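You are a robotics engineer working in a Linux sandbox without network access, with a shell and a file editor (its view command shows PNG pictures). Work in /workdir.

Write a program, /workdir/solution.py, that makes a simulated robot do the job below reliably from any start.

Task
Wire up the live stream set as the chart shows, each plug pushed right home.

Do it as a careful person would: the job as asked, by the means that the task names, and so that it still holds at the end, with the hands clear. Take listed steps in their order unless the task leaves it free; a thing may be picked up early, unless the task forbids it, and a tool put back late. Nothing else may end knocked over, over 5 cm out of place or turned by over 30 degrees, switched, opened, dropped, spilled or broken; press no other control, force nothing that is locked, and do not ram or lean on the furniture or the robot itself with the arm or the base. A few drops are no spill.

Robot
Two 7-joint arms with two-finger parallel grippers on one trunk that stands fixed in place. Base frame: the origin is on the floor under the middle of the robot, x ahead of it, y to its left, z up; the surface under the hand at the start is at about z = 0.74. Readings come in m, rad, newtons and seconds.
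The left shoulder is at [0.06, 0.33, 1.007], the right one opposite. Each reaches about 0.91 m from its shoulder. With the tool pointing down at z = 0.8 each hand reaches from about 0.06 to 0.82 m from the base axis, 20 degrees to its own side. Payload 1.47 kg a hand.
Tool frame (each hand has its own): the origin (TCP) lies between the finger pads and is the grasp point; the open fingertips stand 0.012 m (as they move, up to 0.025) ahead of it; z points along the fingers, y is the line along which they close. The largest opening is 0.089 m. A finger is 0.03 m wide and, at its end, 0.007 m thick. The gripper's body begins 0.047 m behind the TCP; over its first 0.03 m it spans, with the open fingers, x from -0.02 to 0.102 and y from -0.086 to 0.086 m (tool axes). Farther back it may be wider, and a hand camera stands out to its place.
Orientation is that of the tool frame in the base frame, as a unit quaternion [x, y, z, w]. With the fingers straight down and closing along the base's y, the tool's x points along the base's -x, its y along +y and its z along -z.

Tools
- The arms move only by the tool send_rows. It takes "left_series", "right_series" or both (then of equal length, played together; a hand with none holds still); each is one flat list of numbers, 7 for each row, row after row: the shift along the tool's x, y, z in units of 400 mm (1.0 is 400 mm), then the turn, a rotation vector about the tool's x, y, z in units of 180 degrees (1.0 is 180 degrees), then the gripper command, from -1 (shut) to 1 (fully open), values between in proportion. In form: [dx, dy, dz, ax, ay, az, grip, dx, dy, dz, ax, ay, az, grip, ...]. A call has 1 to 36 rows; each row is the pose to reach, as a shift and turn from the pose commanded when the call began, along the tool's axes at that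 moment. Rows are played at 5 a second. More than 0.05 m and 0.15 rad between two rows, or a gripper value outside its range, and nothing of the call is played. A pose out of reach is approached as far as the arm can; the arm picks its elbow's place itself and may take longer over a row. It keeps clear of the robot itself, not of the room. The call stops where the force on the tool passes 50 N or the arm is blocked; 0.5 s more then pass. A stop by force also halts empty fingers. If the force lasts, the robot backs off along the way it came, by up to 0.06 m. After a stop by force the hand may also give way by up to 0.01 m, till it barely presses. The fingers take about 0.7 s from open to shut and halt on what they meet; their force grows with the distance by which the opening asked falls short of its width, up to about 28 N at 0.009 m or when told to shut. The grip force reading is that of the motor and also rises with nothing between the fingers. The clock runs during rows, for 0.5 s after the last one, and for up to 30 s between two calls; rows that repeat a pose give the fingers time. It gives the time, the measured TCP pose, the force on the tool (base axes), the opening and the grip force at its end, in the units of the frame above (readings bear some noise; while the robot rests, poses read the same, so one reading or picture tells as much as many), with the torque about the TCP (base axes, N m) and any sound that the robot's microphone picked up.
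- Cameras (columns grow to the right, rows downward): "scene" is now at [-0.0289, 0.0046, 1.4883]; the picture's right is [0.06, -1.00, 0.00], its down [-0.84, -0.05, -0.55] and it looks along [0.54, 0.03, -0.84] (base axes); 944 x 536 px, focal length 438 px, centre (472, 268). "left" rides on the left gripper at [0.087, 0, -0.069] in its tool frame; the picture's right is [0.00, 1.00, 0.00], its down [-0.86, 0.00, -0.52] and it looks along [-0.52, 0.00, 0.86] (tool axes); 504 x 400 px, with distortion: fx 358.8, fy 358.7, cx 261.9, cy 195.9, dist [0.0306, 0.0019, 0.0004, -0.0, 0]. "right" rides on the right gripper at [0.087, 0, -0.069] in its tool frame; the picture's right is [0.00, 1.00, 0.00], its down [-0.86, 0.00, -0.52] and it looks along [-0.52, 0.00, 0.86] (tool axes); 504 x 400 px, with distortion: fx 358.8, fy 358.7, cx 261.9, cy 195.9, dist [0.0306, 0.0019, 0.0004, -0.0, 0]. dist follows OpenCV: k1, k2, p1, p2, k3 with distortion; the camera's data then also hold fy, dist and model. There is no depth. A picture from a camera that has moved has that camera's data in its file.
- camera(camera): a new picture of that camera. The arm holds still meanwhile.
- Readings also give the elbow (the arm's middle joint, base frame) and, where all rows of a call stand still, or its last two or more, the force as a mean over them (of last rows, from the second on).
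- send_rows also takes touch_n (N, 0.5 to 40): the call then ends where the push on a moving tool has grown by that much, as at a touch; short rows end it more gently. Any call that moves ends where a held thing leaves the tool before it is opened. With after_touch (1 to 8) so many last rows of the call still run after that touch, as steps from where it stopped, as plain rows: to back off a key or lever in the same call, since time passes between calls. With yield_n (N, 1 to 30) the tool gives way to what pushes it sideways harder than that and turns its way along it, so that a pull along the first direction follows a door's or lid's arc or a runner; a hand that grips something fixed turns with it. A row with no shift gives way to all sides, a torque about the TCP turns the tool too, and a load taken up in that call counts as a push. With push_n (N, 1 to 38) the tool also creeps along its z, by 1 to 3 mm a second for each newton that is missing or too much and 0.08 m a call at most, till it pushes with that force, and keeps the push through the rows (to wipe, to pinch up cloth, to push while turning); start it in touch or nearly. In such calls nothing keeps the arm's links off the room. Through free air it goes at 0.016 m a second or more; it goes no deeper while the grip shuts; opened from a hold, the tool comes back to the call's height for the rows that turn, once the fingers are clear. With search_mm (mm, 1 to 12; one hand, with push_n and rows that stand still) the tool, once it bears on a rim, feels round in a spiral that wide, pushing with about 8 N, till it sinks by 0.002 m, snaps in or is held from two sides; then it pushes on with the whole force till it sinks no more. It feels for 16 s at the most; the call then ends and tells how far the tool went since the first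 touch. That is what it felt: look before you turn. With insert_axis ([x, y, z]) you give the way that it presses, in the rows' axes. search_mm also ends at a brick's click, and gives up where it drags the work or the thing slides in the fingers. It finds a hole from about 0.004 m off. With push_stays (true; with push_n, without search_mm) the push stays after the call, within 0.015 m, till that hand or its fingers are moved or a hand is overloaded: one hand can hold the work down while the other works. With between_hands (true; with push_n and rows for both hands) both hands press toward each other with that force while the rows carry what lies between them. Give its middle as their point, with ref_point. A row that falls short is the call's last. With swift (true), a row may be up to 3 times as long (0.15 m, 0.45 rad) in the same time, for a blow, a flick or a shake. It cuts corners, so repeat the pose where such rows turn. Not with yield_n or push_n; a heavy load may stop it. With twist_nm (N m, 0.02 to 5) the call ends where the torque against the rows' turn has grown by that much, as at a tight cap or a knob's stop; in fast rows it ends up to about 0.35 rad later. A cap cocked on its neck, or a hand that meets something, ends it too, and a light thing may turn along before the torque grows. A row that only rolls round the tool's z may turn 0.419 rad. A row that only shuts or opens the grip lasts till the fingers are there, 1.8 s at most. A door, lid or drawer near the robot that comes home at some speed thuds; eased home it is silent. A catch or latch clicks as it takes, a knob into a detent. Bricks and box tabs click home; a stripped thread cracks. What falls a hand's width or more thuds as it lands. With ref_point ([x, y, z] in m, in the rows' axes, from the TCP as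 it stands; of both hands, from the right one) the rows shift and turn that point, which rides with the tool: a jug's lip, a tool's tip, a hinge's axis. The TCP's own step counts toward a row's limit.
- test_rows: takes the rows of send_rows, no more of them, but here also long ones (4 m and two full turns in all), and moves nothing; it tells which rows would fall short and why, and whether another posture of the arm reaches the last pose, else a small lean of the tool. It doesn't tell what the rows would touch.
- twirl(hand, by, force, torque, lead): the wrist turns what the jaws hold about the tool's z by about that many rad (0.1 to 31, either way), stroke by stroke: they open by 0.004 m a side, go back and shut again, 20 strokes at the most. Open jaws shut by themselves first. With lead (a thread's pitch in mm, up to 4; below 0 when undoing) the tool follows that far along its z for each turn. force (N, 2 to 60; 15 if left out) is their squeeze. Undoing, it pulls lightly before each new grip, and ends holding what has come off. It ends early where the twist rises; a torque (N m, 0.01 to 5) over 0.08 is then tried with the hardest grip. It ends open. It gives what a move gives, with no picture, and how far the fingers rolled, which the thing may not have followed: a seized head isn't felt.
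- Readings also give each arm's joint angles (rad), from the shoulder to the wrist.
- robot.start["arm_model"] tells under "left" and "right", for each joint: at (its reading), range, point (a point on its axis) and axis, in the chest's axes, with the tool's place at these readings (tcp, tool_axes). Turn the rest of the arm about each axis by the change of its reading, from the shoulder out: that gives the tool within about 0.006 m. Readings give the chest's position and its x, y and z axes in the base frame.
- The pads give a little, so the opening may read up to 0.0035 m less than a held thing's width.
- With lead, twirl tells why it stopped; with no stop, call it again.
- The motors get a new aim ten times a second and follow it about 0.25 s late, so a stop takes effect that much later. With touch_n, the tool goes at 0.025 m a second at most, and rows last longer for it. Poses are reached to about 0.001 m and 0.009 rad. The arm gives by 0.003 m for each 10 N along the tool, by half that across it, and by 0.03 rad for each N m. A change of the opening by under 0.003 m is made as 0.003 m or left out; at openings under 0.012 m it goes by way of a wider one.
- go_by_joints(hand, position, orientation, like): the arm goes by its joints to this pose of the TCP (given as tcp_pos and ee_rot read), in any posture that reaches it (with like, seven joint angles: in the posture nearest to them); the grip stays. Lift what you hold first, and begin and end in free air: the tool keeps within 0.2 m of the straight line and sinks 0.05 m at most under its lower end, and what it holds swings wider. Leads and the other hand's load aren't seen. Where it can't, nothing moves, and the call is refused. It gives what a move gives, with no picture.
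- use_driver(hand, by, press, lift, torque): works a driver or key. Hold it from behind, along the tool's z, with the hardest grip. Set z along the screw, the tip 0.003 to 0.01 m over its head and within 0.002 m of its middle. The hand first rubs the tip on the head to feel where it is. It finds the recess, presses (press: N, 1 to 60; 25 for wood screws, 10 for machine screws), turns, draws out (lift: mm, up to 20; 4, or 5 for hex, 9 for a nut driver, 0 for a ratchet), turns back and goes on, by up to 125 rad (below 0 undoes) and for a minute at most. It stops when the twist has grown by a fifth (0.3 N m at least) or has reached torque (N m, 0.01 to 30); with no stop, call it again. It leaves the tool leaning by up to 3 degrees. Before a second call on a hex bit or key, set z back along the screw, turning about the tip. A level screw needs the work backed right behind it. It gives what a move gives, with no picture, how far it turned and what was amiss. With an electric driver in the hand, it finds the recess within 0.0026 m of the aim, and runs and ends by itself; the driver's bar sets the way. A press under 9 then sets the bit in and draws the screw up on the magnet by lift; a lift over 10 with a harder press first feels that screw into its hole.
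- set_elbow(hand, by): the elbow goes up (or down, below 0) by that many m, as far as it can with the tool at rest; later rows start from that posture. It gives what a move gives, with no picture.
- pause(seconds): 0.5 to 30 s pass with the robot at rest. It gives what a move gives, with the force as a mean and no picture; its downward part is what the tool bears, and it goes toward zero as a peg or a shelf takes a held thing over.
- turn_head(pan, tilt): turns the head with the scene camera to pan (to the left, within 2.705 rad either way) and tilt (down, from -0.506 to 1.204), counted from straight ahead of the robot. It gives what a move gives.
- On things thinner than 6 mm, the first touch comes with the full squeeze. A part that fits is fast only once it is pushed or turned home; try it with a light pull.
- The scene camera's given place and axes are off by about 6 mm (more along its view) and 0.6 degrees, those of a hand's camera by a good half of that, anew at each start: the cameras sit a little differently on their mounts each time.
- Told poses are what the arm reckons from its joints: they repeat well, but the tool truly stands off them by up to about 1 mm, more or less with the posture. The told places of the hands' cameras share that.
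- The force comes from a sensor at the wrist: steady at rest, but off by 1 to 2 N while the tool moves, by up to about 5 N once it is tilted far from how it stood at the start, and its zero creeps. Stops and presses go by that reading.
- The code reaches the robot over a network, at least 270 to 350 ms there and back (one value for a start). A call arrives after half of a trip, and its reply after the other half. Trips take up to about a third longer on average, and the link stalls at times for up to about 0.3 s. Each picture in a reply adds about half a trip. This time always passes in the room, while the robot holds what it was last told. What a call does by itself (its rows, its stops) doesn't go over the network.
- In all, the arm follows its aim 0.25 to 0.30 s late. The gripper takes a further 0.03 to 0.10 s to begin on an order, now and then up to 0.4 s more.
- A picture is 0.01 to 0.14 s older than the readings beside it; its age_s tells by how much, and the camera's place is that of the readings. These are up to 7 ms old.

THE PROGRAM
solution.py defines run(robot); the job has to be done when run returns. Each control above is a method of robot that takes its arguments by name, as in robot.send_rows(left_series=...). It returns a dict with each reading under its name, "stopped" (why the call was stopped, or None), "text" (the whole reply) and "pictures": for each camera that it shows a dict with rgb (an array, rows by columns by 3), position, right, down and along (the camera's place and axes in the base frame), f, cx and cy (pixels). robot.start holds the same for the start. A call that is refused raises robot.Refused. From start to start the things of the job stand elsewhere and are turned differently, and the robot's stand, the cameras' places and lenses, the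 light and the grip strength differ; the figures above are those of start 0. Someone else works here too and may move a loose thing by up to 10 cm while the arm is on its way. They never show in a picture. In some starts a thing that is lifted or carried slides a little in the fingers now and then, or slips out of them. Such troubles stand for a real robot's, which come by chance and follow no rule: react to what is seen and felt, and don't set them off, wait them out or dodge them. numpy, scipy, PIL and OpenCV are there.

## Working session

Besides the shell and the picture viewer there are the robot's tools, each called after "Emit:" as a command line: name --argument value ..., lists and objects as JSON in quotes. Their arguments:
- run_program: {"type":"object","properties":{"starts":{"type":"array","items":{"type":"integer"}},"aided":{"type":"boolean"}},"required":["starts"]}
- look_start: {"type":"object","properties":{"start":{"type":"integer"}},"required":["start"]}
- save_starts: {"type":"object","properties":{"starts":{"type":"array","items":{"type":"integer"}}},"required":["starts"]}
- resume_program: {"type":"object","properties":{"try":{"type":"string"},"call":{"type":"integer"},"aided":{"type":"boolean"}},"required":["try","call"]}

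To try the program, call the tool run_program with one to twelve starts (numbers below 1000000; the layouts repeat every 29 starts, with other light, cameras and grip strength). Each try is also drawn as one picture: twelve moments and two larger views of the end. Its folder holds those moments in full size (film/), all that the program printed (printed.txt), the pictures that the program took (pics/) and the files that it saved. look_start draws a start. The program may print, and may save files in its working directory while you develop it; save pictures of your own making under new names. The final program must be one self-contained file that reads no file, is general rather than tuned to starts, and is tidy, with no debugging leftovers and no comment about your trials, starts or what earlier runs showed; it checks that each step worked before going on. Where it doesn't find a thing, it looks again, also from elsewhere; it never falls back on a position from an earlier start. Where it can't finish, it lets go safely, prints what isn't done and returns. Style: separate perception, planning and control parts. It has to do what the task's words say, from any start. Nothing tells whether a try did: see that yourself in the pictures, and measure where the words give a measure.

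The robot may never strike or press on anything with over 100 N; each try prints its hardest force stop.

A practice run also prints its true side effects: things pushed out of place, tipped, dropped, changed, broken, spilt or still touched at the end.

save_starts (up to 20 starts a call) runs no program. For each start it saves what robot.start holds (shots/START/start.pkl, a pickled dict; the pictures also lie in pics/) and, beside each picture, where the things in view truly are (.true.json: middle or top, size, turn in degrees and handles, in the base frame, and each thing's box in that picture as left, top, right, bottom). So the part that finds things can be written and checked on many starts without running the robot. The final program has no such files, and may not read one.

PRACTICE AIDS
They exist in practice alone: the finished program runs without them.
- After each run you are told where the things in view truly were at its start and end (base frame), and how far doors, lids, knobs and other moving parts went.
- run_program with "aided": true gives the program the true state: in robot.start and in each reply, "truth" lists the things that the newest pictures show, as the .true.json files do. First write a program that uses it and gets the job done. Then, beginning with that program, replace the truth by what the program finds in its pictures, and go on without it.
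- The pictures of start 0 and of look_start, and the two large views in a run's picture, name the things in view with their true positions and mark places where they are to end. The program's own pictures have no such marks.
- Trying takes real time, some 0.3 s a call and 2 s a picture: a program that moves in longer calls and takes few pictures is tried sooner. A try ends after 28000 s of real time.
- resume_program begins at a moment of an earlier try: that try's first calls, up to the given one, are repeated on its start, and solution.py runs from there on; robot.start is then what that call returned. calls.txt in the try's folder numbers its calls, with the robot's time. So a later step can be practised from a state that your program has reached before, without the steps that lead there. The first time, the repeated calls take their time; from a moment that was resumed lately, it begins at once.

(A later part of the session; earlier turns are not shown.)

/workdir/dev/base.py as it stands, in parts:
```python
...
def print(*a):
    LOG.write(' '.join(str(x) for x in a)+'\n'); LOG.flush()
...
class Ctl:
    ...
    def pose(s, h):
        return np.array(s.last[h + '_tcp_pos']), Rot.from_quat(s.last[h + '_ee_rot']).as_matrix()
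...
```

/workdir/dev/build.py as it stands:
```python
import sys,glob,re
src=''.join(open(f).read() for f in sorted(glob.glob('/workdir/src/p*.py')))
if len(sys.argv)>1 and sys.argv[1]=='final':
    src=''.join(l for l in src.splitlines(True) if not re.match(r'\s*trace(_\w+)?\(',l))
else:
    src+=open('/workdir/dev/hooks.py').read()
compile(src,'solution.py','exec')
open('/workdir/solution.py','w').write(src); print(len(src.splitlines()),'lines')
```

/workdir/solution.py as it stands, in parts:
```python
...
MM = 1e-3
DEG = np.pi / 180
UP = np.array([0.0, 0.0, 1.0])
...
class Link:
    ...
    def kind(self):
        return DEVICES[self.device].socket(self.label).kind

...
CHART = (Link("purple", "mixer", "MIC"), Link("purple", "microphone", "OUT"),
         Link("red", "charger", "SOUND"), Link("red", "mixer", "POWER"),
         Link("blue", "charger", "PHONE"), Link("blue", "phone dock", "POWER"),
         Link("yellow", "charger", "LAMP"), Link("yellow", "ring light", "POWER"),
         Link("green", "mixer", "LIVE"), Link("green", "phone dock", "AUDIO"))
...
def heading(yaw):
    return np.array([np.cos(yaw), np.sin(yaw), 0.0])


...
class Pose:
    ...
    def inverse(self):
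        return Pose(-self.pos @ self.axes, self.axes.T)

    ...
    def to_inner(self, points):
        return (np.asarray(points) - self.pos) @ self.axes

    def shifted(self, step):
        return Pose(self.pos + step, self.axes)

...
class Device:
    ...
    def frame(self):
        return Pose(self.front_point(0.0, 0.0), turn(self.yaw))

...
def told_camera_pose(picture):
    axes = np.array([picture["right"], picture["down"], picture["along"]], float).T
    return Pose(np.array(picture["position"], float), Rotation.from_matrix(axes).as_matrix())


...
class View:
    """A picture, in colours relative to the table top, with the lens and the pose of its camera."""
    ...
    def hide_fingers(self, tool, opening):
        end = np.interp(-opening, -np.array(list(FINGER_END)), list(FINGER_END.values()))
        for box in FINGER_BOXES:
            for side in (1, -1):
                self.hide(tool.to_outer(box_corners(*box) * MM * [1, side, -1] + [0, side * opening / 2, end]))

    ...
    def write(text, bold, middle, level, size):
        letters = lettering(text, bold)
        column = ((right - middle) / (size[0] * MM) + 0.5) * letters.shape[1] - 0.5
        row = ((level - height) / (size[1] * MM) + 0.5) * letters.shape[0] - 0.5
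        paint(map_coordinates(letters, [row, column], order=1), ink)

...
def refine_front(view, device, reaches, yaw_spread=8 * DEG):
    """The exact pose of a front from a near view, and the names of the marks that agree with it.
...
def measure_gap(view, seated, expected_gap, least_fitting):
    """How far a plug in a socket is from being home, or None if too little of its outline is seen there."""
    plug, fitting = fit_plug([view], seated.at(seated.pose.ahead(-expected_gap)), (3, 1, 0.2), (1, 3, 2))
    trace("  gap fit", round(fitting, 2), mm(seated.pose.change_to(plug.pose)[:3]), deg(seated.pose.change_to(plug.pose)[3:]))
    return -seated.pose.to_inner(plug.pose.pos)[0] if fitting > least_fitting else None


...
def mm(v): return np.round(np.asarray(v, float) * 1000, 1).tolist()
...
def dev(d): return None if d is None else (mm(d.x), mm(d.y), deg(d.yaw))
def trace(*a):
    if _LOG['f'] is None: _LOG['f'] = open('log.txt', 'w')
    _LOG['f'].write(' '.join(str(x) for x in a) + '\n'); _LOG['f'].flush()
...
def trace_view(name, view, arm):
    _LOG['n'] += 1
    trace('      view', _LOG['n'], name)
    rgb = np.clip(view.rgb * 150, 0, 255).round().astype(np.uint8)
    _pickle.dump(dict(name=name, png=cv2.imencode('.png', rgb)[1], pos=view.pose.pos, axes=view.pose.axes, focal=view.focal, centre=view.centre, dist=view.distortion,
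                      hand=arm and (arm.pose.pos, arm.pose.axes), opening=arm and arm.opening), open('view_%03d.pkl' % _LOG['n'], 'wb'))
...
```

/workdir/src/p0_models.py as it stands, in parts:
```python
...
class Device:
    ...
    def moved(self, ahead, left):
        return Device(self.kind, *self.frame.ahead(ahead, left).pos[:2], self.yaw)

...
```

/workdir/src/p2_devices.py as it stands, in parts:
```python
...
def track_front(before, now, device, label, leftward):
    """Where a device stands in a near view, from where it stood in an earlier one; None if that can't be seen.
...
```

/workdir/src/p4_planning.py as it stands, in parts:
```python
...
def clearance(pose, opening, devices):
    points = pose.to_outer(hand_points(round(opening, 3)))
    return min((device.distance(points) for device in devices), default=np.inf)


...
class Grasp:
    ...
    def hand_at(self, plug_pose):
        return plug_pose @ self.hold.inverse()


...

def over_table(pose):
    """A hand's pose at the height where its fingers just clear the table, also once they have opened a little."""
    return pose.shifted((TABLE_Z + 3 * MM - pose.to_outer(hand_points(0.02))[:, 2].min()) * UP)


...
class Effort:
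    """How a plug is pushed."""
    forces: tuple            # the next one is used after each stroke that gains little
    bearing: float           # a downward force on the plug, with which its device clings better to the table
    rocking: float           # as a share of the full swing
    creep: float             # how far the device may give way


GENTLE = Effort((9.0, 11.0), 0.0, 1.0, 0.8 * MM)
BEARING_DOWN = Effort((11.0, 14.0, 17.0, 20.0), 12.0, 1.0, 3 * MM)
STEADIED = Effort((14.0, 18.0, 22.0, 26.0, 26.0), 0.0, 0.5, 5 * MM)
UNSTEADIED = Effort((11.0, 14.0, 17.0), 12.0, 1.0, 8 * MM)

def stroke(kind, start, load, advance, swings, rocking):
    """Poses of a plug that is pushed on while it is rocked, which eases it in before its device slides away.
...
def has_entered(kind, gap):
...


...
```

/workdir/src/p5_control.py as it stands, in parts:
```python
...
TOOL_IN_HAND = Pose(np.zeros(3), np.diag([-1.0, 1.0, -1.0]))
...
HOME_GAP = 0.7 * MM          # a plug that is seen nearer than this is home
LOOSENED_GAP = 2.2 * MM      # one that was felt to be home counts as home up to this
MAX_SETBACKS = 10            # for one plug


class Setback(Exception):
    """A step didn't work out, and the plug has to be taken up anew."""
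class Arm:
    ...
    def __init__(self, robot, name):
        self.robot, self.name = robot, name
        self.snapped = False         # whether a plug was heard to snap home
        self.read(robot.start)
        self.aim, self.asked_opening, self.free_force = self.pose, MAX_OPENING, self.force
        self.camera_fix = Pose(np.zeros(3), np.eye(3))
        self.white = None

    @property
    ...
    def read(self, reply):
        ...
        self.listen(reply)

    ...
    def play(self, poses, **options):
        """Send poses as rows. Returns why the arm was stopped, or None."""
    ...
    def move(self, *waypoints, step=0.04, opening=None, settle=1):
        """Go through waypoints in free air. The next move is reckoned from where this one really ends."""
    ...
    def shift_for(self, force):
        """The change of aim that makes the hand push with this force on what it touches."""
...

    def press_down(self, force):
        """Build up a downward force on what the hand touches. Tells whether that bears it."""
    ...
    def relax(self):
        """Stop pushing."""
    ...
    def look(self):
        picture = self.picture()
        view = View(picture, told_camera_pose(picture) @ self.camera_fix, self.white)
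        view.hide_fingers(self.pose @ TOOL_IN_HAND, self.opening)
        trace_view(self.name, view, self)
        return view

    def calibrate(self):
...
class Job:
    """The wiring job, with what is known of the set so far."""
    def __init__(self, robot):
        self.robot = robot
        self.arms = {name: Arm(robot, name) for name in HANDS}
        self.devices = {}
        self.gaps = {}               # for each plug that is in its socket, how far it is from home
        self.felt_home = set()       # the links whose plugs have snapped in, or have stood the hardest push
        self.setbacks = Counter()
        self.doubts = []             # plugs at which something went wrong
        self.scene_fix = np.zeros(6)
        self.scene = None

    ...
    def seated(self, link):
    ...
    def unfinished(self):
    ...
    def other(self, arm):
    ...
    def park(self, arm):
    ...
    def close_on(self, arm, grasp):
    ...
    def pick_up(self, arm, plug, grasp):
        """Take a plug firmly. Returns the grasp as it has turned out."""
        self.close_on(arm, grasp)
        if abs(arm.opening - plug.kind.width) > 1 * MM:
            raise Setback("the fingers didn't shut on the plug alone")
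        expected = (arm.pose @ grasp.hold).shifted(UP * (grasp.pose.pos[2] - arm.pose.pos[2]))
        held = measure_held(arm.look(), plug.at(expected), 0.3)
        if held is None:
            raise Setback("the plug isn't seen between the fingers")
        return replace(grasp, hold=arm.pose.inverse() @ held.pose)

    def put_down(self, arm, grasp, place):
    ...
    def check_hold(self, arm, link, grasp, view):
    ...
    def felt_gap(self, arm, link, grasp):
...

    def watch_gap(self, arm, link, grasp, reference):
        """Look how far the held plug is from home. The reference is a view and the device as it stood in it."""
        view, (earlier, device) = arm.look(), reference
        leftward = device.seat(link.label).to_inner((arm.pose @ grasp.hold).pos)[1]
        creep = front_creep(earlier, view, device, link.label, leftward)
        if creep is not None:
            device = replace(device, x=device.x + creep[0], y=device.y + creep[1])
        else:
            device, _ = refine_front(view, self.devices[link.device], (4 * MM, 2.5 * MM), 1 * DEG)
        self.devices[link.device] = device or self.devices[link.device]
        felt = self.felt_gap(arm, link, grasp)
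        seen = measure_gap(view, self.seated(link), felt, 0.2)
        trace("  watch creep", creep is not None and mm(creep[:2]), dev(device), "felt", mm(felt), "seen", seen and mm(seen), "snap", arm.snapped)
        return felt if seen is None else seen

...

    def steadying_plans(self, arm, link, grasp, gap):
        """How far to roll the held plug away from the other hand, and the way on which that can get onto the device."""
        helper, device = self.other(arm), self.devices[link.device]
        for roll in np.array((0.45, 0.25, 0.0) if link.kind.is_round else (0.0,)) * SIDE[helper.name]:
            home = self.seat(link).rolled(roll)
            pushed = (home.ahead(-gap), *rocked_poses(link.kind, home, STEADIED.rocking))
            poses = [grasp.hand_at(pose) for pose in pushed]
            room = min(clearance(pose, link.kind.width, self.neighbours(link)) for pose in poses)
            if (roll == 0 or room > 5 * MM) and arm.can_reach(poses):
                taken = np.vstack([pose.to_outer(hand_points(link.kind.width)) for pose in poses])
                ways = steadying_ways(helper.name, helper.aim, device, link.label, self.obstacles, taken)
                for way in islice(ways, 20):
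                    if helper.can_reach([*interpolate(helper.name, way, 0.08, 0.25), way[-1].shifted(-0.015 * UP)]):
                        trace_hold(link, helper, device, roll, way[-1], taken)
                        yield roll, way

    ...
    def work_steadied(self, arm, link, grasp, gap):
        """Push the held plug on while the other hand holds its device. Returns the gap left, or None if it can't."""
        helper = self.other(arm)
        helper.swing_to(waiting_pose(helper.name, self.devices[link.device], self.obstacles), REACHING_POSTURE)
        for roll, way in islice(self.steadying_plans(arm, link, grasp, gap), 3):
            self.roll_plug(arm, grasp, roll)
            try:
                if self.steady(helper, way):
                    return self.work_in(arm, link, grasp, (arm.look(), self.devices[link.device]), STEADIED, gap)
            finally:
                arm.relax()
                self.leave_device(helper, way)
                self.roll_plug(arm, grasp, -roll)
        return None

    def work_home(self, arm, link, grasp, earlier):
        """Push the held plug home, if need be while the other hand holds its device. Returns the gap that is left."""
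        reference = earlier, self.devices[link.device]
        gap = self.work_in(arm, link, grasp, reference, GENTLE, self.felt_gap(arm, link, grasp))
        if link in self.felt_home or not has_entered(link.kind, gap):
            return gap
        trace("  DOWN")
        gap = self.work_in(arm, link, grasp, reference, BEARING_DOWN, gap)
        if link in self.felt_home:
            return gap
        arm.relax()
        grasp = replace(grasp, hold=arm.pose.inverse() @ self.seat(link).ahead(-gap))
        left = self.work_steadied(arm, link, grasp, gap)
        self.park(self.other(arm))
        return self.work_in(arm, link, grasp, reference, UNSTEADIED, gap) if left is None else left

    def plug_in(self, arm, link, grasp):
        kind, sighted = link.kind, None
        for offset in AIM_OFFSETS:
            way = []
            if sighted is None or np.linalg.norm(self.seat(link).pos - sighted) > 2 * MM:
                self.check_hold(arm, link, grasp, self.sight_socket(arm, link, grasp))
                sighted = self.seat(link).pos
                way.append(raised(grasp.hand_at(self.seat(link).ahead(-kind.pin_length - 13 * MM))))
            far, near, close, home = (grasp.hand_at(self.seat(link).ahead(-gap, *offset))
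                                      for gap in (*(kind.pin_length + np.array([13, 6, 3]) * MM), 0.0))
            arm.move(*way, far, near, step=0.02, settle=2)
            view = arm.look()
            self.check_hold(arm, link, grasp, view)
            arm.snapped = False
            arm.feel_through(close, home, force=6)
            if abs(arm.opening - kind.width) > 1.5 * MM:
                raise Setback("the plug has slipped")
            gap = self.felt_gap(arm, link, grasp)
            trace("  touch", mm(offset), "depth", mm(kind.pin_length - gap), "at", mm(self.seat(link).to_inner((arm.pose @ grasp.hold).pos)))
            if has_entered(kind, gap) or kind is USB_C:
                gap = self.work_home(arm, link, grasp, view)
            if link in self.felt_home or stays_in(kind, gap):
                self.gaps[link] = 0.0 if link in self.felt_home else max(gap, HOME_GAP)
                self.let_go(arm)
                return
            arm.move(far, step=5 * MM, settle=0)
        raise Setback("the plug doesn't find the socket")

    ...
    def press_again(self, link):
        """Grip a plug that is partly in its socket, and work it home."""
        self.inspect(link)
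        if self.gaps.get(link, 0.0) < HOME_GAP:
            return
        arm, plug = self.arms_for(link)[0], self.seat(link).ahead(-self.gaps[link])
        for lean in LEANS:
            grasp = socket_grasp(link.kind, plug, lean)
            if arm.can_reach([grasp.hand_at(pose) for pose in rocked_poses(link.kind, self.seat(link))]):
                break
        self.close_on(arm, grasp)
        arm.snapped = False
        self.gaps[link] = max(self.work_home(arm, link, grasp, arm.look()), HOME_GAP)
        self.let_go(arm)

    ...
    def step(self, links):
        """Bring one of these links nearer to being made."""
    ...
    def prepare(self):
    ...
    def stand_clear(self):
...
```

```bash
cd /workdir; python3 - <<'EOF'
import re
p='src/p5_control.py'; s=open(p).read()
def rep(a,b,n=1):
    global s
    assert s.count(a)==n,(a,s.count(a))
    s=s.replace(a,b)
rep('''MAX_SETBACKS = 10            # for one plug
''','''MAX_SETBACKS = 10            # for one plug
MAX_SHOVE = 0.038            # a device that has been pushed back this far is left alone
''')
rep('''        self.white = None
''','''        self.white, self.view = None, None
''')
rep('''        view = View(picture, told_camera_pose(picture) @ self.camera_fix, self.white)
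        view.hide_fingers(self.pose @ TOOL_IN_HAND, self.opening)
        trace_view(self.name, view, self)
        return view
''','''        self.view = View(picture, told_camera_pose(picture) @ self.camera_fix, self.white)
        self.view.hide_fingers(self.pose @ TOOL_IN_HAND, self.opening)
        trace_view(self.name, self.view, self)
        return self.view
''')
rep('''        self.setbacks = Counter()
''','''        self.setbacks = Counter()
        self.shoved = Counter()      # for each device, how far it has been pushed back
''')
a=s.index('    def watch_gap('); b=s.index('    def steadying_plans(')
s=s[:a]+'''    def watch_gap(self, arm, link, grasp, earlier_gap):
        """Look how far the held plug is from home. A device that can't be made out is taken to have given way."""
        known, earlier, view = self.devices[link.device], arm.view, arm.look()
        ahead, leftward, _ = self.seat(link).to_inner((arm.pose @ grasp.hold).pos)
        device = (track_front(earlier, view, known, link.label, leftward)
                  or refine_front(view, known, (4 * MM, 2.5 * MM), 1 * DEG)[0]
                  or known.moved(max(earlier_gap + ahead, 0.0), 0.0))
        self.devices[link.device] = device
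        self.shoved[link.device] += known.frame.to_inner(device.frame.pos)[0]
        felt = self.felt_gap(arm, link, grasp)
        seen = measure_gap(view, self.seated(link), felt, 0.2)
        trace("  watch creep", mm(self.shoved[link.device]), dev(device), "felt", mm(felt), "seen", seen and mm(seen), "snap", arm.snapped)
        return felt if seen is None else seen

    def push(self, arm, link, grasp, effort, force, advance, swings):
        seat = self.seat(link)
        crept = seat.pos[2] - (arm.pose @ grasp.hold).pos[2]      # a plug that is borne down on creeps up the pads
        grasp = replace(grasp, hold=grasp.hold.shifted(crept * UP))
        load = arm.shift_for(force * seat.axes[:, 0] - effort.bearing_on(link.kind) * UP)
        poses = stroke(link.kind, arm.aim @ grasp.hold, load, advance, swings, effort.rocking)
        if arm.play([grasp.hand_at(pose) for pose in poses]):
            raise Setback("the push was stopped")

    def work_in(self, arm, link, grasp, effort, gap):
        """Rock and push the held plug on till it snaps home or sticks, or something gives way. Returns the gap left."""
        start, lowest, level = self.seat(link).pos, arm.pose.pos[2] - max(effort.creep, 3 * MM), 0
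        progress = 4 * MM if link.kind.is_round and effort is GENTLE else 1 * MM
        for _ in range(10):
            advance = np.clip(progress, 0.0, max(gap, 0.0)) + 0.8 * MM
            self.push(arm, link, grasp, effort, effort.forces[level], advance, 3)
            if arm.snapped:
                self.push(arm, link, grasp, effort, min(np.linalg.norm(arm.load), effort.forces[0]), 0.8 * MM, 1)
            before, gap = gap, self.watch_gap(arm, link, grasp, gap)
            progress = before - gap
            level += progress < 0.5 * MM
            gave_way = np.linalg.norm(self.seat(link).pos - start) > effort.creep or arm.pose.pos[2] < lowest
            if arm.snapped or level == len(effort.forces) or gave_way or gap < -2.5 * MM:
                break
        if arm.snapped or (effort is STEADIED and level == len(effort.forces) and gap < 1.5 * MM):
            self.felt_home.add(link)
        return gap

'''+s[b:]
rep('''self.work_in(arm, link, grasp, (arm.look(), self.devices[link.device]), STEADIED, gap)''','''self.work_in(arm, link, grasp, STEADIED, gap)''')
a=s.index('    def work_home('); b=s.index('    def plug_in(')
s=s[:a]+'''    def work_home(self, arm, link, grasp):
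        """Push the held plug home, if need be while the other hand holds its device. Returns the gap that is left."""
        gap = self.work_in(arm, link, grasp, GENTLE, self.felt_gap(arm, link, grasp))
        if link in self.felt_home or not has_entered(link.kind, gap):
            return gap
        trace("  DOWN")
        gap = self.work_in(arm, link, grasp, BEARING_DOWN, gap)
        if link in self.felt_home:
            return gap
        arm.relax()
        grasp = replace(grasp, hold=arm.pose.inverse() @ self.seat(link).ahead(-gap))
        left = self.work_steadied(arm, link, grasp, gap)
        self.park(self.other(arm))
        if left is not None:
            return left
        trace("  UNSTEADIED")
        arm.press_down(UNSTEADIED.bearing / 2)
        return self.work_in(arm, link, grasp, UNSTEADIED, gap)

'''+s[b:]
rep('''            view = arm.look()
            self.check_hold(arm, link, grasp, view)
''','''            self.check_hold(arm, link, grasp, arm.look())
''')
rep('''self.work_home(arm, link, grasp, view)''','''self.work_home(arm, link, grasp)''')
rep('''        arm.snapped = False
        self.gaps[link] = max(self.work_home(arm, link, grasp, arm.look()), HOME_GAP)
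''','''        arm.snapped = False
        arm.look()
        self.gaps[link] = max(self.work_home(arm, link, grasp), HOME_GAP)
''')
rep('''        if self.gaps.get(link, 0.0) < HOME_GAP:
            return
''','''        if self.gaps.get(link, 0.0) < HOME_GAP or self.shoved[link.device] > MAX_SHOVE:
            return
''')
rep('''        self.close_on(arm, grasp)
        self.put_down(arm, grasp, place)
''','''        self.close_on(arm, grasp)
        arm.move(drawn_out(arm.aim, plug, self.obstacles), step=0.015, settle=0)
        self.put_down(arm, grasp, place)
''')
open(p,'w').write(s)

p='src/p4_planning.py'; s=open(p).read()
rep('''    creep: float             # how far the device may give way

''','''    creep: float             # how far the device may give way

    def bearing_on(self, kind):
        return max(self.bearing - 3.0 * kind.is_round, 0.0)

''')
rep('UNSTEADIED = Effort((11.0, 14.0, 17.0), 12.0, 1.0, 8 * MM)','UNSTEADIED = Effort((14.0, 17.0, 20.0, 20.0), 25.0, 1.0, 8 * MM)')
rep('''def over_table(pose):''','''def drawn_out(pose, plug, devices):
    """Where a hand goes first with a plug that it has taken, to draw it from under any cord instead of lifting that."""
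    poses = (pose.shifted(0.012 * UP - distance * heading(plug.pose.yaw)) for distance in (0.05, 0.03))
    return next((drawn for drawn in poses if clearance(drawn, 0.03, devices) > 0.01), pose)


def over_table(pose):''')
open(p,'w').write(s)
EOF
python3 dev/build.py; cat dev/ins.py | head -50
cat > dev/x5.py <<'EOF'

def run(robot):
    job = Job(robot)
    job.prepare()
    for link in (CHART[1], CHART[7]):
        for _ in range(3):
            if link in job.unfinished():
                job.step([link])
    job.stand_clear()
    print([str(l) for l in job.gaps if l not in job.felt_home])
EOF
cat dev/x5.py >> solution.py
```

```text
2080 lines
import sys,glob,re
# one line per insertion: gaps seen and creep
for d in sorted(glob.glob(f'/workdir/runs/{int(sys.argv[1]):03d}_*')):
    L=open(d+'/log.txt').read().splitlines(); print(d.split('_')[-1]); link=None; cur=None; F=None
    for l in L:
        m=re.match(r'      \. .* F \[(\S+), (\S+), (\S+)\]',l)
        if m: F=m[1]
        if l.startswith('NEXT'): link=l[5:].replace('lead to ','')
        if l.startswith('inspect'): link=None
        m=re.match(r'  touch (\[.*?\]) depth (\S+)',l)
        if m and link: print('\n  ',link.ljust(24),'' if m[1]=='[0.0, 0.0]' else m[1],'d',m[2],end=' | ')
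        m=re.match(r'  watch creep (False|\[(\S+), (\S+)\]) .*felt (\S+) seen (\S+) snap (\w+)',l)
        if m and link: print(f"{m[5]}({m[2]},{F}){'*' if m[6]=='True' else ''}",end=' ')
    print()
```

Emit:
run_program --starts '[127]'

```text
start 127: the program ran to its end; ended at 282 s after 137 calls; force stops 0; side effects: none; picture: runs/027_start127/film.png
truly, at the start (base frame, m): purple lead middle [0.403, 0.353, 0.743]; purple plug middle [0.51, 0.441, 0.747], turned -74.0 degrees; purple plug middle [0.541, 0.337, 0.747], turned -74.0 degrees; red lead middle [0.437, 0.217, 0.742]; red plug middle [0.552, 0.255, 0.745], turned -90.0 degrees; red plug middle [0.552, 0.147, 0.745], turned -90.0 degrees; green lead middle [0.372, 0.058, 0.743]; green plug middle [0.459, 0.145, 0.746], turned -80.0 degrees; green plug middle [0.509, 0.045, 0.746], turned -68.0 degrees; blue lead middle [0.357, 0.029, 0.743]; blue plug middle [0.471, 0.095, 0.745], turned -82.0 degrees; blue plug middle [0.474, -0.008, 0.745], turned -82.0 degrees; yellow lead middle [0.308, -0.213, 0.742]; yellow plug middle [0.418, -0.146, 0.746], turned -83.0 degrees; yellow plug middle [0.43, -0.252, 0.746], turned -83.0 degrees; ring light middle [0.641, -0.259, 0.929], turned -100.0 degrees
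truly, at the end (base frame, m): purple lead middle [0.462, 0.419, 0.749]; purple plug middle [0.619, 0.465, 0.774], turned -80.0 degrees; purple plug middle [0.544, 0.334, 0.748], turned -99.0 degrees; red lead middle [0.437, 0.217, 0.742]; red plug middle [0.552, 0.255, 0.745], turned -90.0 degrees; red plug middle [0.552, 0.147, 0.745], turned -90.0 degrees; green lead middle [0.372, 0.058, 0.743]; green plug middle [0.459, 0.145, 0.746], turned -80.0 degrees; green plug middle [0.509, 0.045, 0.746], turned -68.0 degrees; blue lead middle [0.357, 0.029, 0.743]; blue plug middle [0.471, 0.095, 0.745], turned -82.0 degrees; blue plug middle [0.474, -0.008, 0.745], turned -82.0 degrees; yellow lead middle [0.399, -0.242, 0.75]; yellow plug middle [0.424, -0.138, 0.747], turned -60.0 degrees; yellow plug middle [0.562, -0.245, 0.774], turned -100.0 degrees; microphone middle [0.681, 0.476, 0.863], turned -80.0 degrees
[]
```

```bash
cd /workdir; sed -n '/touch/,$p' runs/027_start127/log.txt | grep -v "view \|gap fit\|held\|test \|changed" | sed 's/^      //; s/ J \[[^]]*\]//' | cut -c1-170 | head -90
```

```text
  touch [0.0, 0.0] depth 14.2 at [-15.8, -0.3, -0.2]
. l 87.2 [586.1, 460.0, 792.8] [9.8, 0.2, 0.1] err [-5.2, 1.2, 0.5] 0.4 F [-8.2, 0.6, 2.8] w 14.8 
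  creep 0.27 0.11
  watch creep 0.9 (616.9, 465.5, 9.3) felt 11.2 seen 11.5 snap False
  DOWN
. l 93.7 [588.5, 460.4, 792.1] [9.9, 0.6, 0.0] err [-5.7, 0.8, 1.6] 0.7 F [-10.4, 0.8, 5.9] w 14.8 
  creep 0.9 0.23
  watch creep 2.0 (618.0, 465.6, 9.3) felt 10.0 seen 11.1 snap False
. l 100.1 [591.0, 460.8, 791.7] [9.8, 0.7, -0.4] err [-5.9, 0.4, 2.0] 0.9 F [-11.6, 0.3, 6.3] w 14.8 
  creep 0.92 0.24
  watch creep 4.0 (619.9, 465.9, 9.3) felt 9.5 seen 11.1 snap False
. l 102.3 [591.0, 460.9, 791.8] [9.8, 1.0, -0.4] err [0.0, 0.1, 0.1] 0.2 F [6.3, -1.3, -3.8] w 14.8 
swung right [476.4, -0.7, 901.0] [-0.0, -0.7, 1.0] [ 0.337  0.281  0.363  1.902 -0.119  0.976 -1.604]
. r 111.7 [299.6, -498.3, 981.0] [-65.0, -0.2, -0.1] err [-1.7, 0.4, 1.0] 0.3 F [-0.0, 0.1, -0.3] w 88.8 
  UNSTEADIED
. l 113.2 [589.6, 460.7, 791.7] [9.8, 0.8, -0.0] err [-4.0, 1.3, 5.2] 0.4 F [-9.1, 2.2, 9.8] w 14.8 
. l 114.7 [589.5, 460.9, 791.6] [9.6, 0.6, -0.6] err [-0.2, -0.7, 6.4] 0.3 F [-1.5, -1.1, 9.3] w 14.8 
. l 116.0 [589.4, 460.9, 791.5] [9.8, 0.5, -0.6] err [0.2, 0.1, 7.8] 0.3 F [0.2, -0.3, 10.3] w 14.8 
. l 117.1 [589.4, 460.9, 791.5] [9.8, 0.4, -0.5] err [0.1, 0.2, 8.9] 0.4 F [-0.9, -0.1, 12.4] w 14.8 
. l 122.8 [591.6, 460.9, 786.1] [9.9, 1.0, -0.7] err [-5.0, 0.3, 6.2] 0.4 F [-12.9, 1.0, 14.2] w 14.4 
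  creep 0.84 0.23
  watch creep 4.5 (620.4, 466.0, 9.3) felt 11.0 seen 12.2 snap False
. l 129.3 [593.6, 461.3, 782.8] [9.9, 1.0, -0.7] err [-5.5, -0.4, 5.1] 0.4 F [-11.5, -1.0, 11.8] w 14.4 
  creep 0.89 0.2
  watch creep 5.4 (621.3, 466.3, 9.3) felt 9.9 seen 12.3 snap False
. l 131.6 [593.4, 461.4, 783.0] [9.7, 1.3, -0.7] err [-0.2, 0.1, 0.2] 0.4 F [7.2, -1.1, -3.5] w 14.4 
. l 133.7 [593.3, 461.3, 783.0] [9.7, 1.3, -0.6] err [-0.3, 0.0, 0.2] 0.4 F [-0.2, -0.1, -0.1] w 26.5 
. l 135.3 [591.7, 461.8, 848.1] [9.7, 1.2, -1.0] err [-1.8, 0.8, 1.1] 0.4 F [-0.1, 0.4, -0.1] w 26.5 
. l 137.6 [591.2, 461.2, 846.7] [9.3, -0.0, 0.2] err [-0.6, -0.1, -0.3] 0.2 F [-0.2, 0.0, -0.0] w 88.8 
inspect purple lead to microphone OUT (621.3, 466.3, 9.3) (620.5, 466.7, 9.4)
. l 141.0 [590.1, 461.6, 819.3] [9.3, -0.1, -0.2] err [0.6, -0.1, 0.3] 0.3 F [-0.2, 0.1, -0.1] w 26.7 
. l 143.3 [588.7, 461.6, 794.0] [9.8, -0.1, 0.3] err [-0.8, 0.2, 0.0] 0.5 F [-0.1, 0.0, -0.1] w 26.7 
. l 145.2 [588.9, 461.0, 794.1] [9.4, -0.2, 0.2] err [-0.7, -0.5, 0.1] 0.3 F [-1.9, -1.9, 1.7] w 14.8 
  width 14.8 z 0.1
. l 151.4 [591.8, 461.4, 794.0] [9.8, 1.0, 0.2] err [-5.7, 1.4, -0.5] 1.1 F [-13.1, 0.5, 5.7] w 14.8 
  creep 0.92 0.23
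  watch creep 6.4 (621.5, 466.8, 9.4) felt 10.5 seen 9.2 snap False
  DOWN
. l 157.8 [595.5, 461.1, 793.5] [9.9, 0.8, 0.1] err [-3.1, 0.2, -0.1] 0.9 F [-8.5, 0.0, 3.2] w 14.8 
  creep 0.83 0.24
  watch creep 8.2 (623.4, 466.9, 9.4) felt 8.7 seen 7.8 snap False
. l 164.2 [598.7, 462.0, 793.3] [9.9, 0.6, -0.2] err [-3.1, 0.8, 1.3] 0.8 F [-10.4, 1.1, 7.4] w 14.8 
  creep 0.84 0.25
  watch creep 10.3 (625.4, 467.3, 9.4) felt 7.4 seen 6.5 snap False
. l 166.3 [598.8, 461.9, 793.4] [10.0, 0.8, -0.0] err [0.1, -0.1, 0.1] 0.3 F [-0.2, -0.9, 0.1] w 14.8 
swung right [475.9, 1.6, 899.1] [-0.5, 1.6, -0.9] [ 0.297  0.297  0.412  1.892 -0.143  0.984 -1.578]
. r 173.9 [302.9, -503.2, 979.0] [-64.7, -0.1, 0.3] err [4.1, 1.3, -1.0] 0.5 F [0.1, 0.2, -0.0] w 88.8 
  UNSTEADIED
. l 175.4 [598.8, 461.8, 793.3] [10.1, 0.8, -0.0] err [-0.0, 0.6, 4.3] 0.3 F [-4.6, 1.3, 9.2] w 14.8 
. l 176.7 [598.7, 461.8, 793.3] [10.1, 0.6, 0.1] err [1.7, -0.4, 5.8] 0.3 F [-1.1, -0.2, 9.3] w 14.8 
. l 177.8 [598.7, 461.8, 793.2] [10.1, 0.5, 0.0] err [2.0, -0.2, 7.2] 0.3 F [-3.5, -0.1, 13.3] w 14.8 
. l 183.4 [600.9, 462.1, 788.1] [10.2, 0.9, -0.0] err [-2.1, 0.4, 4.6] 0.5 F [-10.8, 0.9, 11.8] w 14.8 
  creep 0.84 0.26
  watch creep 10.6 (625.7, 466.9, 9.4) felt 4.7 seen 6.2 snap False
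. l 189.9 [604.5, 462.5, 784.5] [10.2, 1.0, -0.1] err [-2.3, -0.1, 4.0] 0.6 F [-10.4, 0.2, 10.3] w 14.4 
  creep 0.88 0.24
  watch creep 12.0 (627.1, 467.3, 9.4) felt 2.5 seen 4.7 snap False
. l 191.9 [604.5, 462.5, 784.5] [10.1, 1.0, -0.1] err [0.0, 0.0, 0.0] 0.1 F [0.1, -0.5, 0.1] w 14.4 
. l 193.6 [604.5, 462.5, 784.5] [10.6, 1.0, -0.1] err [0.0, 0.0, 0.0] 0.3 F [-0.1, 0.1, -0.3] w 26.5 
. l 195.2 [604.3, 463.1, 847.2] [10.6, 1.0, -0.1] err [-0.1, 0.6, 0.2] 0.3 F [-0.1, -0.2, -0.1] w 26.5 
. l 197.3 [597.3, 461.8, 846.4] [9.4, -0.1, 0.2] err [-0.3, -0.6, -0.6] 0.3 F [-0.1, -0.1, -0.4] w 88.8 
inspect purple lead to microphone OUT (627.1, 467.3, 9.4) (626.5, 466.9, 9.8)
. l 200.4 [602.6, 463.0, 818.6] [9.4, -0.0, 0.2] err [0.1, 0.2, -0.4] 0.5 F [0.2, -0.0, -0.3] w 26.7 
. l 202.7 [602.7, 462.6, 794.4] [9.9, 0.1, -0.3] err [0.1, -0.2, 0.4] 0.4 F [0.1, 0.1, -0.3] w 26.7 
. l 204.4 [602.7, 462.8, 794.7] [9.9, 0.1, -0.3] err [0.2, 0.0, 0.7] 0.4 F [-0.0, 0.3, -0.2] w 14.8 
  width 14.8 z 0.7
. l 210.6 [607.4, 463.0, 794.8] [10.2, 0.6, -0.2] err [-3.7, -0.6, 0.8] 0.7 F [-9.9, 0.7, 3.7] w 14.8 [('heard', 'snap')]
. l 213.1 [607.6, 463.1, 795.0] [10.1, 0.9, -0.1] err [-3.8, -1.2, -0.3] 1.0 F [-10.7, -0.3, 2.3] w 14.8 
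  creep 0.82 0.31
  watch creep 12.3 (626.8, 466.7, 9.8) felt -0.1 seen -0.8 snap True
. l 215.1 [607.6, 463.1, 795.1] [10.3, 1.0, -0.5] err [-0.0, -0.0, 0.1] 0.4 F [-0.3, -0.0, -0.1] w 14.8 
. l 216.8 [607.6, 463.1, 795.1] [10.3, 1.1, -0.5] err [-0.0, -0.0, 0.1] 0.4 F [0.0, 0.0, -0.2] w 26.7 
. l 218.3 [608.0, 463.4, 847.7] [10.2, 1.0, -0.5] err [0.4, 0.2, 0.7] 0.4 F [-0.0, 0.4, -0.2] w 26.7 
. l 221.8 [299.9, 498.8, 980.4] [65.0, -0.2, 0.0] err [-1.1, -0.4, 0.4] 0.2 F [0.0, -0.1, -0.2] w 88.3 
swung left [300.3, 499.0, 980.8] [0.4, 0.2, 0.4] [-0.038 -0.714 -0.468  2.545 -0.316  1.271 -2.316]
  loose yellow [(0.83, 'barrel', [420.0, -146.0], 8.2), (0.82, 'barrel', [434.0, -252.0], 8.1), (0.5, 'barrel', [252.0, -254.0], -60.1)]
  rank yellow lead to ring light POWER buried 0.00 hemmed 0.00 fence 0.0
NEXT yellow lead to ring light POWER
. r 230.5 [396.0, -250.6, 860.9] [0.1, 0.1, 0.2] err [0.0, 1.4, -0.1] 0.3 F [0.2, -0.5, 0.4] w 88.8 
. r 233.1 [463.1, -207.4, 850.7] [0.0, 0.1, 0.2] err [0.1, -0.4, -0.3] 0.3 F [0.4, -0.4, 0.2] w 88.8 
. r 235.6 [462.8, -297.2, 851.7] [-0.0, 0.1, -0.2] err [-0.2, -0.2, 0.7] 0.3 F [0.1, -0.5, -0.2] w 88.8 
  measure barrel 0.69 [0.1, -0.0, -0.4] [0.0, 1.6, -0.1]
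  examined ('barrel', [430.5, -252.3, 746.5], 6.6, 'rough off', [3.5, 0.3, 0.0])
  grasp yellow lead to ring light POWER right firm cost 1.0 open 23.0 angles [6.6, -0.0, -0.0] hold [20.0, -0.0, -20.0] place None
. r 239.5 [424.7, -253.0, 790.8] [6.4, 0.1, -0.3] err [-0.3, 0.0, -0.7] 0.4 F [0.1, -0.3, 0.2] w 22.8 
. r 241.8 [425.8, -252.9, 767.2] [6.8, -0.0, 0.2] err [0.8, -0.0, 0.7] 0.3 F [0.2, -0.4, 0.2] w 22.8 
. r 243.4 [425.7, -252.9, 767.1] [6.8, -0.0, 0.2] err [0.7, -0.0, 0.6] 0.3 F [0.1, -0.4, 0.1] w 12.7 
  width 12.7 z 0.6
. r 247.1 [519.9, -289.0, 847.0] [-9.4, -0.2, 0.4] err [0.7, -0.6, 0.0] 0.4 F [0.2, -0.6, -0.1] w 12.7 
  sight (576.4, -247.5, -9.8) (576.5, -247.4, -10.0)
```

```bash
cd /workdir; sed -i 's/^UNSTEADIED = .*/UNSTEADIED = Effort((14.0, 17.0, 20.0, 23.0), 18.0, 0.0, 8 * MM)/' src/p4_planning.py; sed -i 's/(CHART\[1\], CHART\[7\])/(CHART[1],)/' dev/x5.py; python3 dev/build.py; cat dev/x5.py >> solution.py
```

```text
2080 lines
```

Emit:
run_program --starts '[127]'

```text
start 127: the program ran to its end; ended at 205 s after 93 calls; force stops 0; side effects: none; picture: runs/028_start127/film.png
truly, at the start (base frame, m): purple lead middle [0.403, 0.353, 0.743]; purple plug middle [0.51, 0.441, 0.747], turned -74.0 degrees; purple plug middle [0.541, 0.337, 0.747], turned -74.0 degrees; red lead middle [0.437, 0.217, 0.742]; red plug middle [0.552, 0.255, 0.745], turned -90.0 degrees; red plug middle [0.552, 0.147, 0.745], turned -90.0 degrees; green lead middle [0.372, 0.058, 0.743]; green plug middle [0.459, 0.145, 0.746], turned -80.0 degrees; green plug middle [0.509, 0.045, 0.746], turned -68.0 degrees; blue lead middle [0.357, 0.029, 0.743]; blue plug middle [0.471, 0.095, 0.745], turned -82.0 degrees; blue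 plug middle [0.474, -0.008, 0.745], turned -82.0 degrees; yellow lead middle [0.308, -0.213, 0.742]; yellow plug middle [0.418, -0.146, 0.746], turned -83.0 degrees; yellow plug middle [0.43, -0.252, 0.746], turned -83.0 degrees; ring light middle [0.641, -0.259, 0.929], turned -100.0 degrees
truly, at the end (base frame, m): purple lead middle [0.457, 0.417, 0.75]; purple plug middle [0.612, 0.465, 0.774], turned -80.0 degrees; purple plug middle [0.544, 0.334, 0.748], turned -99.0 degrees; red lead middle [0.437, 0.217, 0.742]; red plug middle [0.552, 0.255, 0.745], turned -90.0 degrees; red plug middle [0.552, 0.147, 0.745], turned -90.0 degrees; green lead middle [0.372, 0.058, 0.743]; green plug middle [0.459, 0.145, 0.746], turned -80.0 degrees; green plug middle [0.509, 0.045, 0.746], turned -68.0 degrees; blue lead middle [0.357, 0.029, 0.743]; blue plug middle [0.471, 0.095, 0.745], turned -82.0 degrees; blue plug middle [0.474, -0.008, 0.745], turned -82.0 degrees; yellow lead middle [0.308, -0.213, 0.742]; yellow plug middle [0.418, -0.146, 0.746], turned -83.0 degrees; yellow plug middle [0.43, -0.252, 0.746], turned -83.0 degrees; microphone middle [0.674, 0.475, 0.863], turned -80.0 degrees
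[]
```

```bash
cd /workdir; sed -n '/touch/,$p' runs/028_start127/log.txt | grep -v "view \|gap fit\|held\|test \|changed" | sed 's/^      //; s/ J \[[^]]*\]//' | cut -c1-150 | head -70
```

```text
  touch [0.0, 0.0] depth 11.6 at [-18.4, -0.1, 0.1]
. l 87.6 [585.7, 460.3, 793.1] [9.6, 0.6, 0.0] err [-1.2, 0.5, 0.3] 0.7 F [-6.0, -1.3, 2.1] w 14.8 
  creep 0.21 0.12
  watch creep 1.1 (617.1, 465.7, 9.1) felt 12.2 seen 11.5 snap False
  DOWN
. l 94.0 [587.9, 460.6, 792.1] [9.8, 0.8, 0.4] err [-2.9, 1.8, 1.3] 0.8 F [-10.6, 0.3, 5.4] w 14.8 
  creep 0.87 0.22
  watch creep 1.0 (617.0, 466.1, 9.1) felt 10.0 seen 10.6 snap False
. l 100.5 [589.9, 460.7, 791.4] [10.0, 0.8, 0.3] err [-2.8, 1.4, 1.6] 0.8 F [-12.1, 0.9, 7.7] w 14.8 
  creep 0.88 0.24
  watch creep 3.0 (618.9, 466.4, 9.1) felt 10.0 seen 10.6 snap False
. l 107.0 [591.3, 461.0, 790.9] [9.9, 0.9, -0.0] err [-3.0, 1.0, 1.3] 1.0 F [-11.6, -0.5, 7.3] w 14.8 
  creep 0.89 0.23
  watch creep 4.2 (620.2, 466.4, 9.1) felt 9.9 seen 11.0 snap False
. l 109.0 [591.4, 461.3, 791.1] [9.6, 1.2, -0.4] err [0.1, 0.3, 0.2] 0.5 F [-0.7, -2.2, -0.1] w 14.8 
swung right [475.8, 1.2, 899.2] [-0.7, 1.2, -0.8] [ 0.342  0.293  0.365  1.89  -0.129  0.988 -1.592]
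. r 116.6 [301.6, -503.0, 975.6] [-64.8, 0.7, 0.4] err [3.4, 0.2, -4.4] 0.8 F [0.1, -0.2, 0.0] w 88.8 
  UNSTEADIED
. l 117.8 [591.1, 461.2, 791.1] [9.8, 1.0, -0.1] err [0.0, 2.1, 3.3] 0.2 F [-2.7, 0.9, 5.9] w 14.8 
. l 119.0 [591.1, 461.2, 791.0] [9.9, 1.1, -0.3] err [1.1, 1.2, 4.5] 0.3 F [-2.1, 0.9, 8.6] w 14.8 
. l 120.0 [591.1, 461.2, 791.0] [9.9, 0.9, -0.3] err [2.0, 0.3, 4.9] 0.2 F [-0.1, -0.4, 7.6] w 14.8 
. l 121.1 [591.0, 461.2, 790.9] [9.9, 0.9, -0.3] err [1.8, 0.7, 5.6] 0.2 F [-1.1, -0.5, 9.7] w 14.8 
. l 126.8 [591.3, 461.1, 790.8] [9.8, 1.4, 0.0] err [-5.2, 1.5, 6.9] 0.5 F [-20.4, 2.2, 18.6] w 14.8 
  creep 0.88 0.23
  watch creep 4.1 (620.1, 466.5, 9.1) felt 11.1 seen 11.5 snap False
. l 133.2 [591.3, 461.3, 790.7] [9.8, 1.4, -0.3] err [-4.7, -0.1, 5.5] 0.6 F [-17.1, -0.6, 15.1] w 14.8 
  creep 0.89 0.23
  watch creep 4.3 (620.3, 466.5, 9.1) felt 11.3 seen 11.8 snap False
. l 139.7 [591.5, 461.2, 790.7] [9.8, 1.6, -0.1] err [-6.7, 0.5, 5.3] 0.7 F [-22.0, 1.2, 17.9] w 14.8 
  creep 0.83 0.23
  watch creep 4.4 (620.4, 466.6, 9.1) felt 11.3 seen 11.7 snap False
. l 146.1 [591.7, 461.3, 790.6] [9.6, 2.0, -0.2] err [-8.0, -0.3, 4.1] 1.1 F [-26.2, 0.5, 17.6] w 14.8 
  creep 0.92 0.23
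  watch creep 4.1 (620.1, 466.4, 9.1) felt 10.8 seen 11.7 snap False
. l 148.3 [591.7, 461.4, 790.7] [9.6, 2.2, -0.3] err [0.0, 0.1, 0.1] 0.3 F [-0.5, -1.6, 0.4] w 14.8 
. l 150.0 [591.3, 462.0, 790.5] [9.6, 2.2, -0.3] err [-0.3, 0.8, -0.1] 0.3 F [-0.2, -0.1, -0.0] w 26.5 
. l 151.5 [592.0, 462.9, 846.9] [9.6, 2.1, -0.3] err [0.6, 1.5, -0.1] 0.2 F [-0.2, 0.0, -0.1] w 26.5 
. l 153.8 [589.6, 460.5, 847.0] [9.1, 0.0, -0.2] err [-1.0, -1.0, 0.0] 0.2 F [-0.0, -0.1, -0.1] w 88.8 
inspect purple lead to microphone OUT (620.1, 466.4, 9.1) (619.5, 466.2, 9.6)
. l 156.9 [589.6, 461.3, 819.3] [9.6, -0.0, 0.3] err [0.8, 0.2, 0.3] 0.3 F [-0.2, -0.1, -0.1] w 26.7 
. l 159.2 [589.2, 461.4, 793.7] [9.6, 0.1, -0.3] err [0.4, 0.3, -0.3] 0.4 F [-0.2, -0.3, -0.2] w 26.7 
. l 160.9 [588.8, 461.2, 793.6] [9.6, 0.1, -0.3] err [-0.0, 0.2, -0.4] 0.4 F [-0.1, -0.1, -0.1] w 14.8 
  width 14.8 z -0.4
. l 167.1 [593.1, 461.6, 793.6] [9.8, 0.7, -0.1] err [-4.4, 0.2, -0.4] 0.7 F [-11.6, 0.3, 4.4] w 14.8 
  creep 0.87 0.23
  watch creep 4.2 (619.5, 466.3, 9.6) felt 7.1 seen 6.0 snap False
. l 173.6 [597.6, 462.6, 793.7] [9.8, 1.1, -0.3] err [-4.7, 0.1, -1.7] 1.1 F [-10.7, 0.3, 2.5] w 14.8 
  creep 0.93 0.27
  watch creep 4.1 (619.5, 466.3, 9.6) felt 2.5 seen 1.7 snap False
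. l 180.1 [599.6, 463.1, 793.9] [9.6, 0.8, -0.5] err [-4.5, -0.1, -2.3] 1.0 F [-8.2, -0.7, -0.4] w 14.8 [('heard', 'snap')]
. l 182.6 [599.8, 463.1, 794.0] [9.6, 1.0, -0.4] err [-5.1, 0.4, -2.2] 1.0 F [-10.1, -0.0, 0.2] w 14.8 
  creep 0.87 0.32
  watch creep 4.2 (619.5, 466.4, 9.6) felt 0.3 seen -0.2 snap True
. l 184.6 [599.8, 463.0, 794.0] [9.6, 1.1, -0.3] err [-0.0, -0.1, -0.0] 0.2 F [-0.4, -0.2, -0.3] w 14.8 
. l 186.3 [599.8, 463.0, 794.0] [9.6, 1.1, -0.3] err [-0.0, -0.1, -0.0] 0.2 F [0.1, -0.1, -0.4] w 26.5 
. l 187.8 [599.4, 463.3, 846.7] [9.8, 1.0, -0.4] err [-0.4, 0.3, -0.3] 0.1 F [0.0, 0.1, -0.3] w 26.5 
. l 189.6 [599.7, 463.1, 846.6] [9.8, 0.0, -0.3] err [0.3, -0.2, -0.1] 0.3 F [0.0, 0.1, -0.2] w 88.8 
. l 201.8 [360.2, 463.5, 996.9] [9.6, -0.1, 0.2] err [0.2, 0.2, 0.2] 0.3 F [-0.1, 0.0, -0.4] w 88.8 
. l 204.9 [300.9, 500.2, 980.4] [65.0, -0.2, 0.1] err [0.6, -0.7, 0.4] 0.3 F [0.1, 0.0, -0.3] w 88.8 
```

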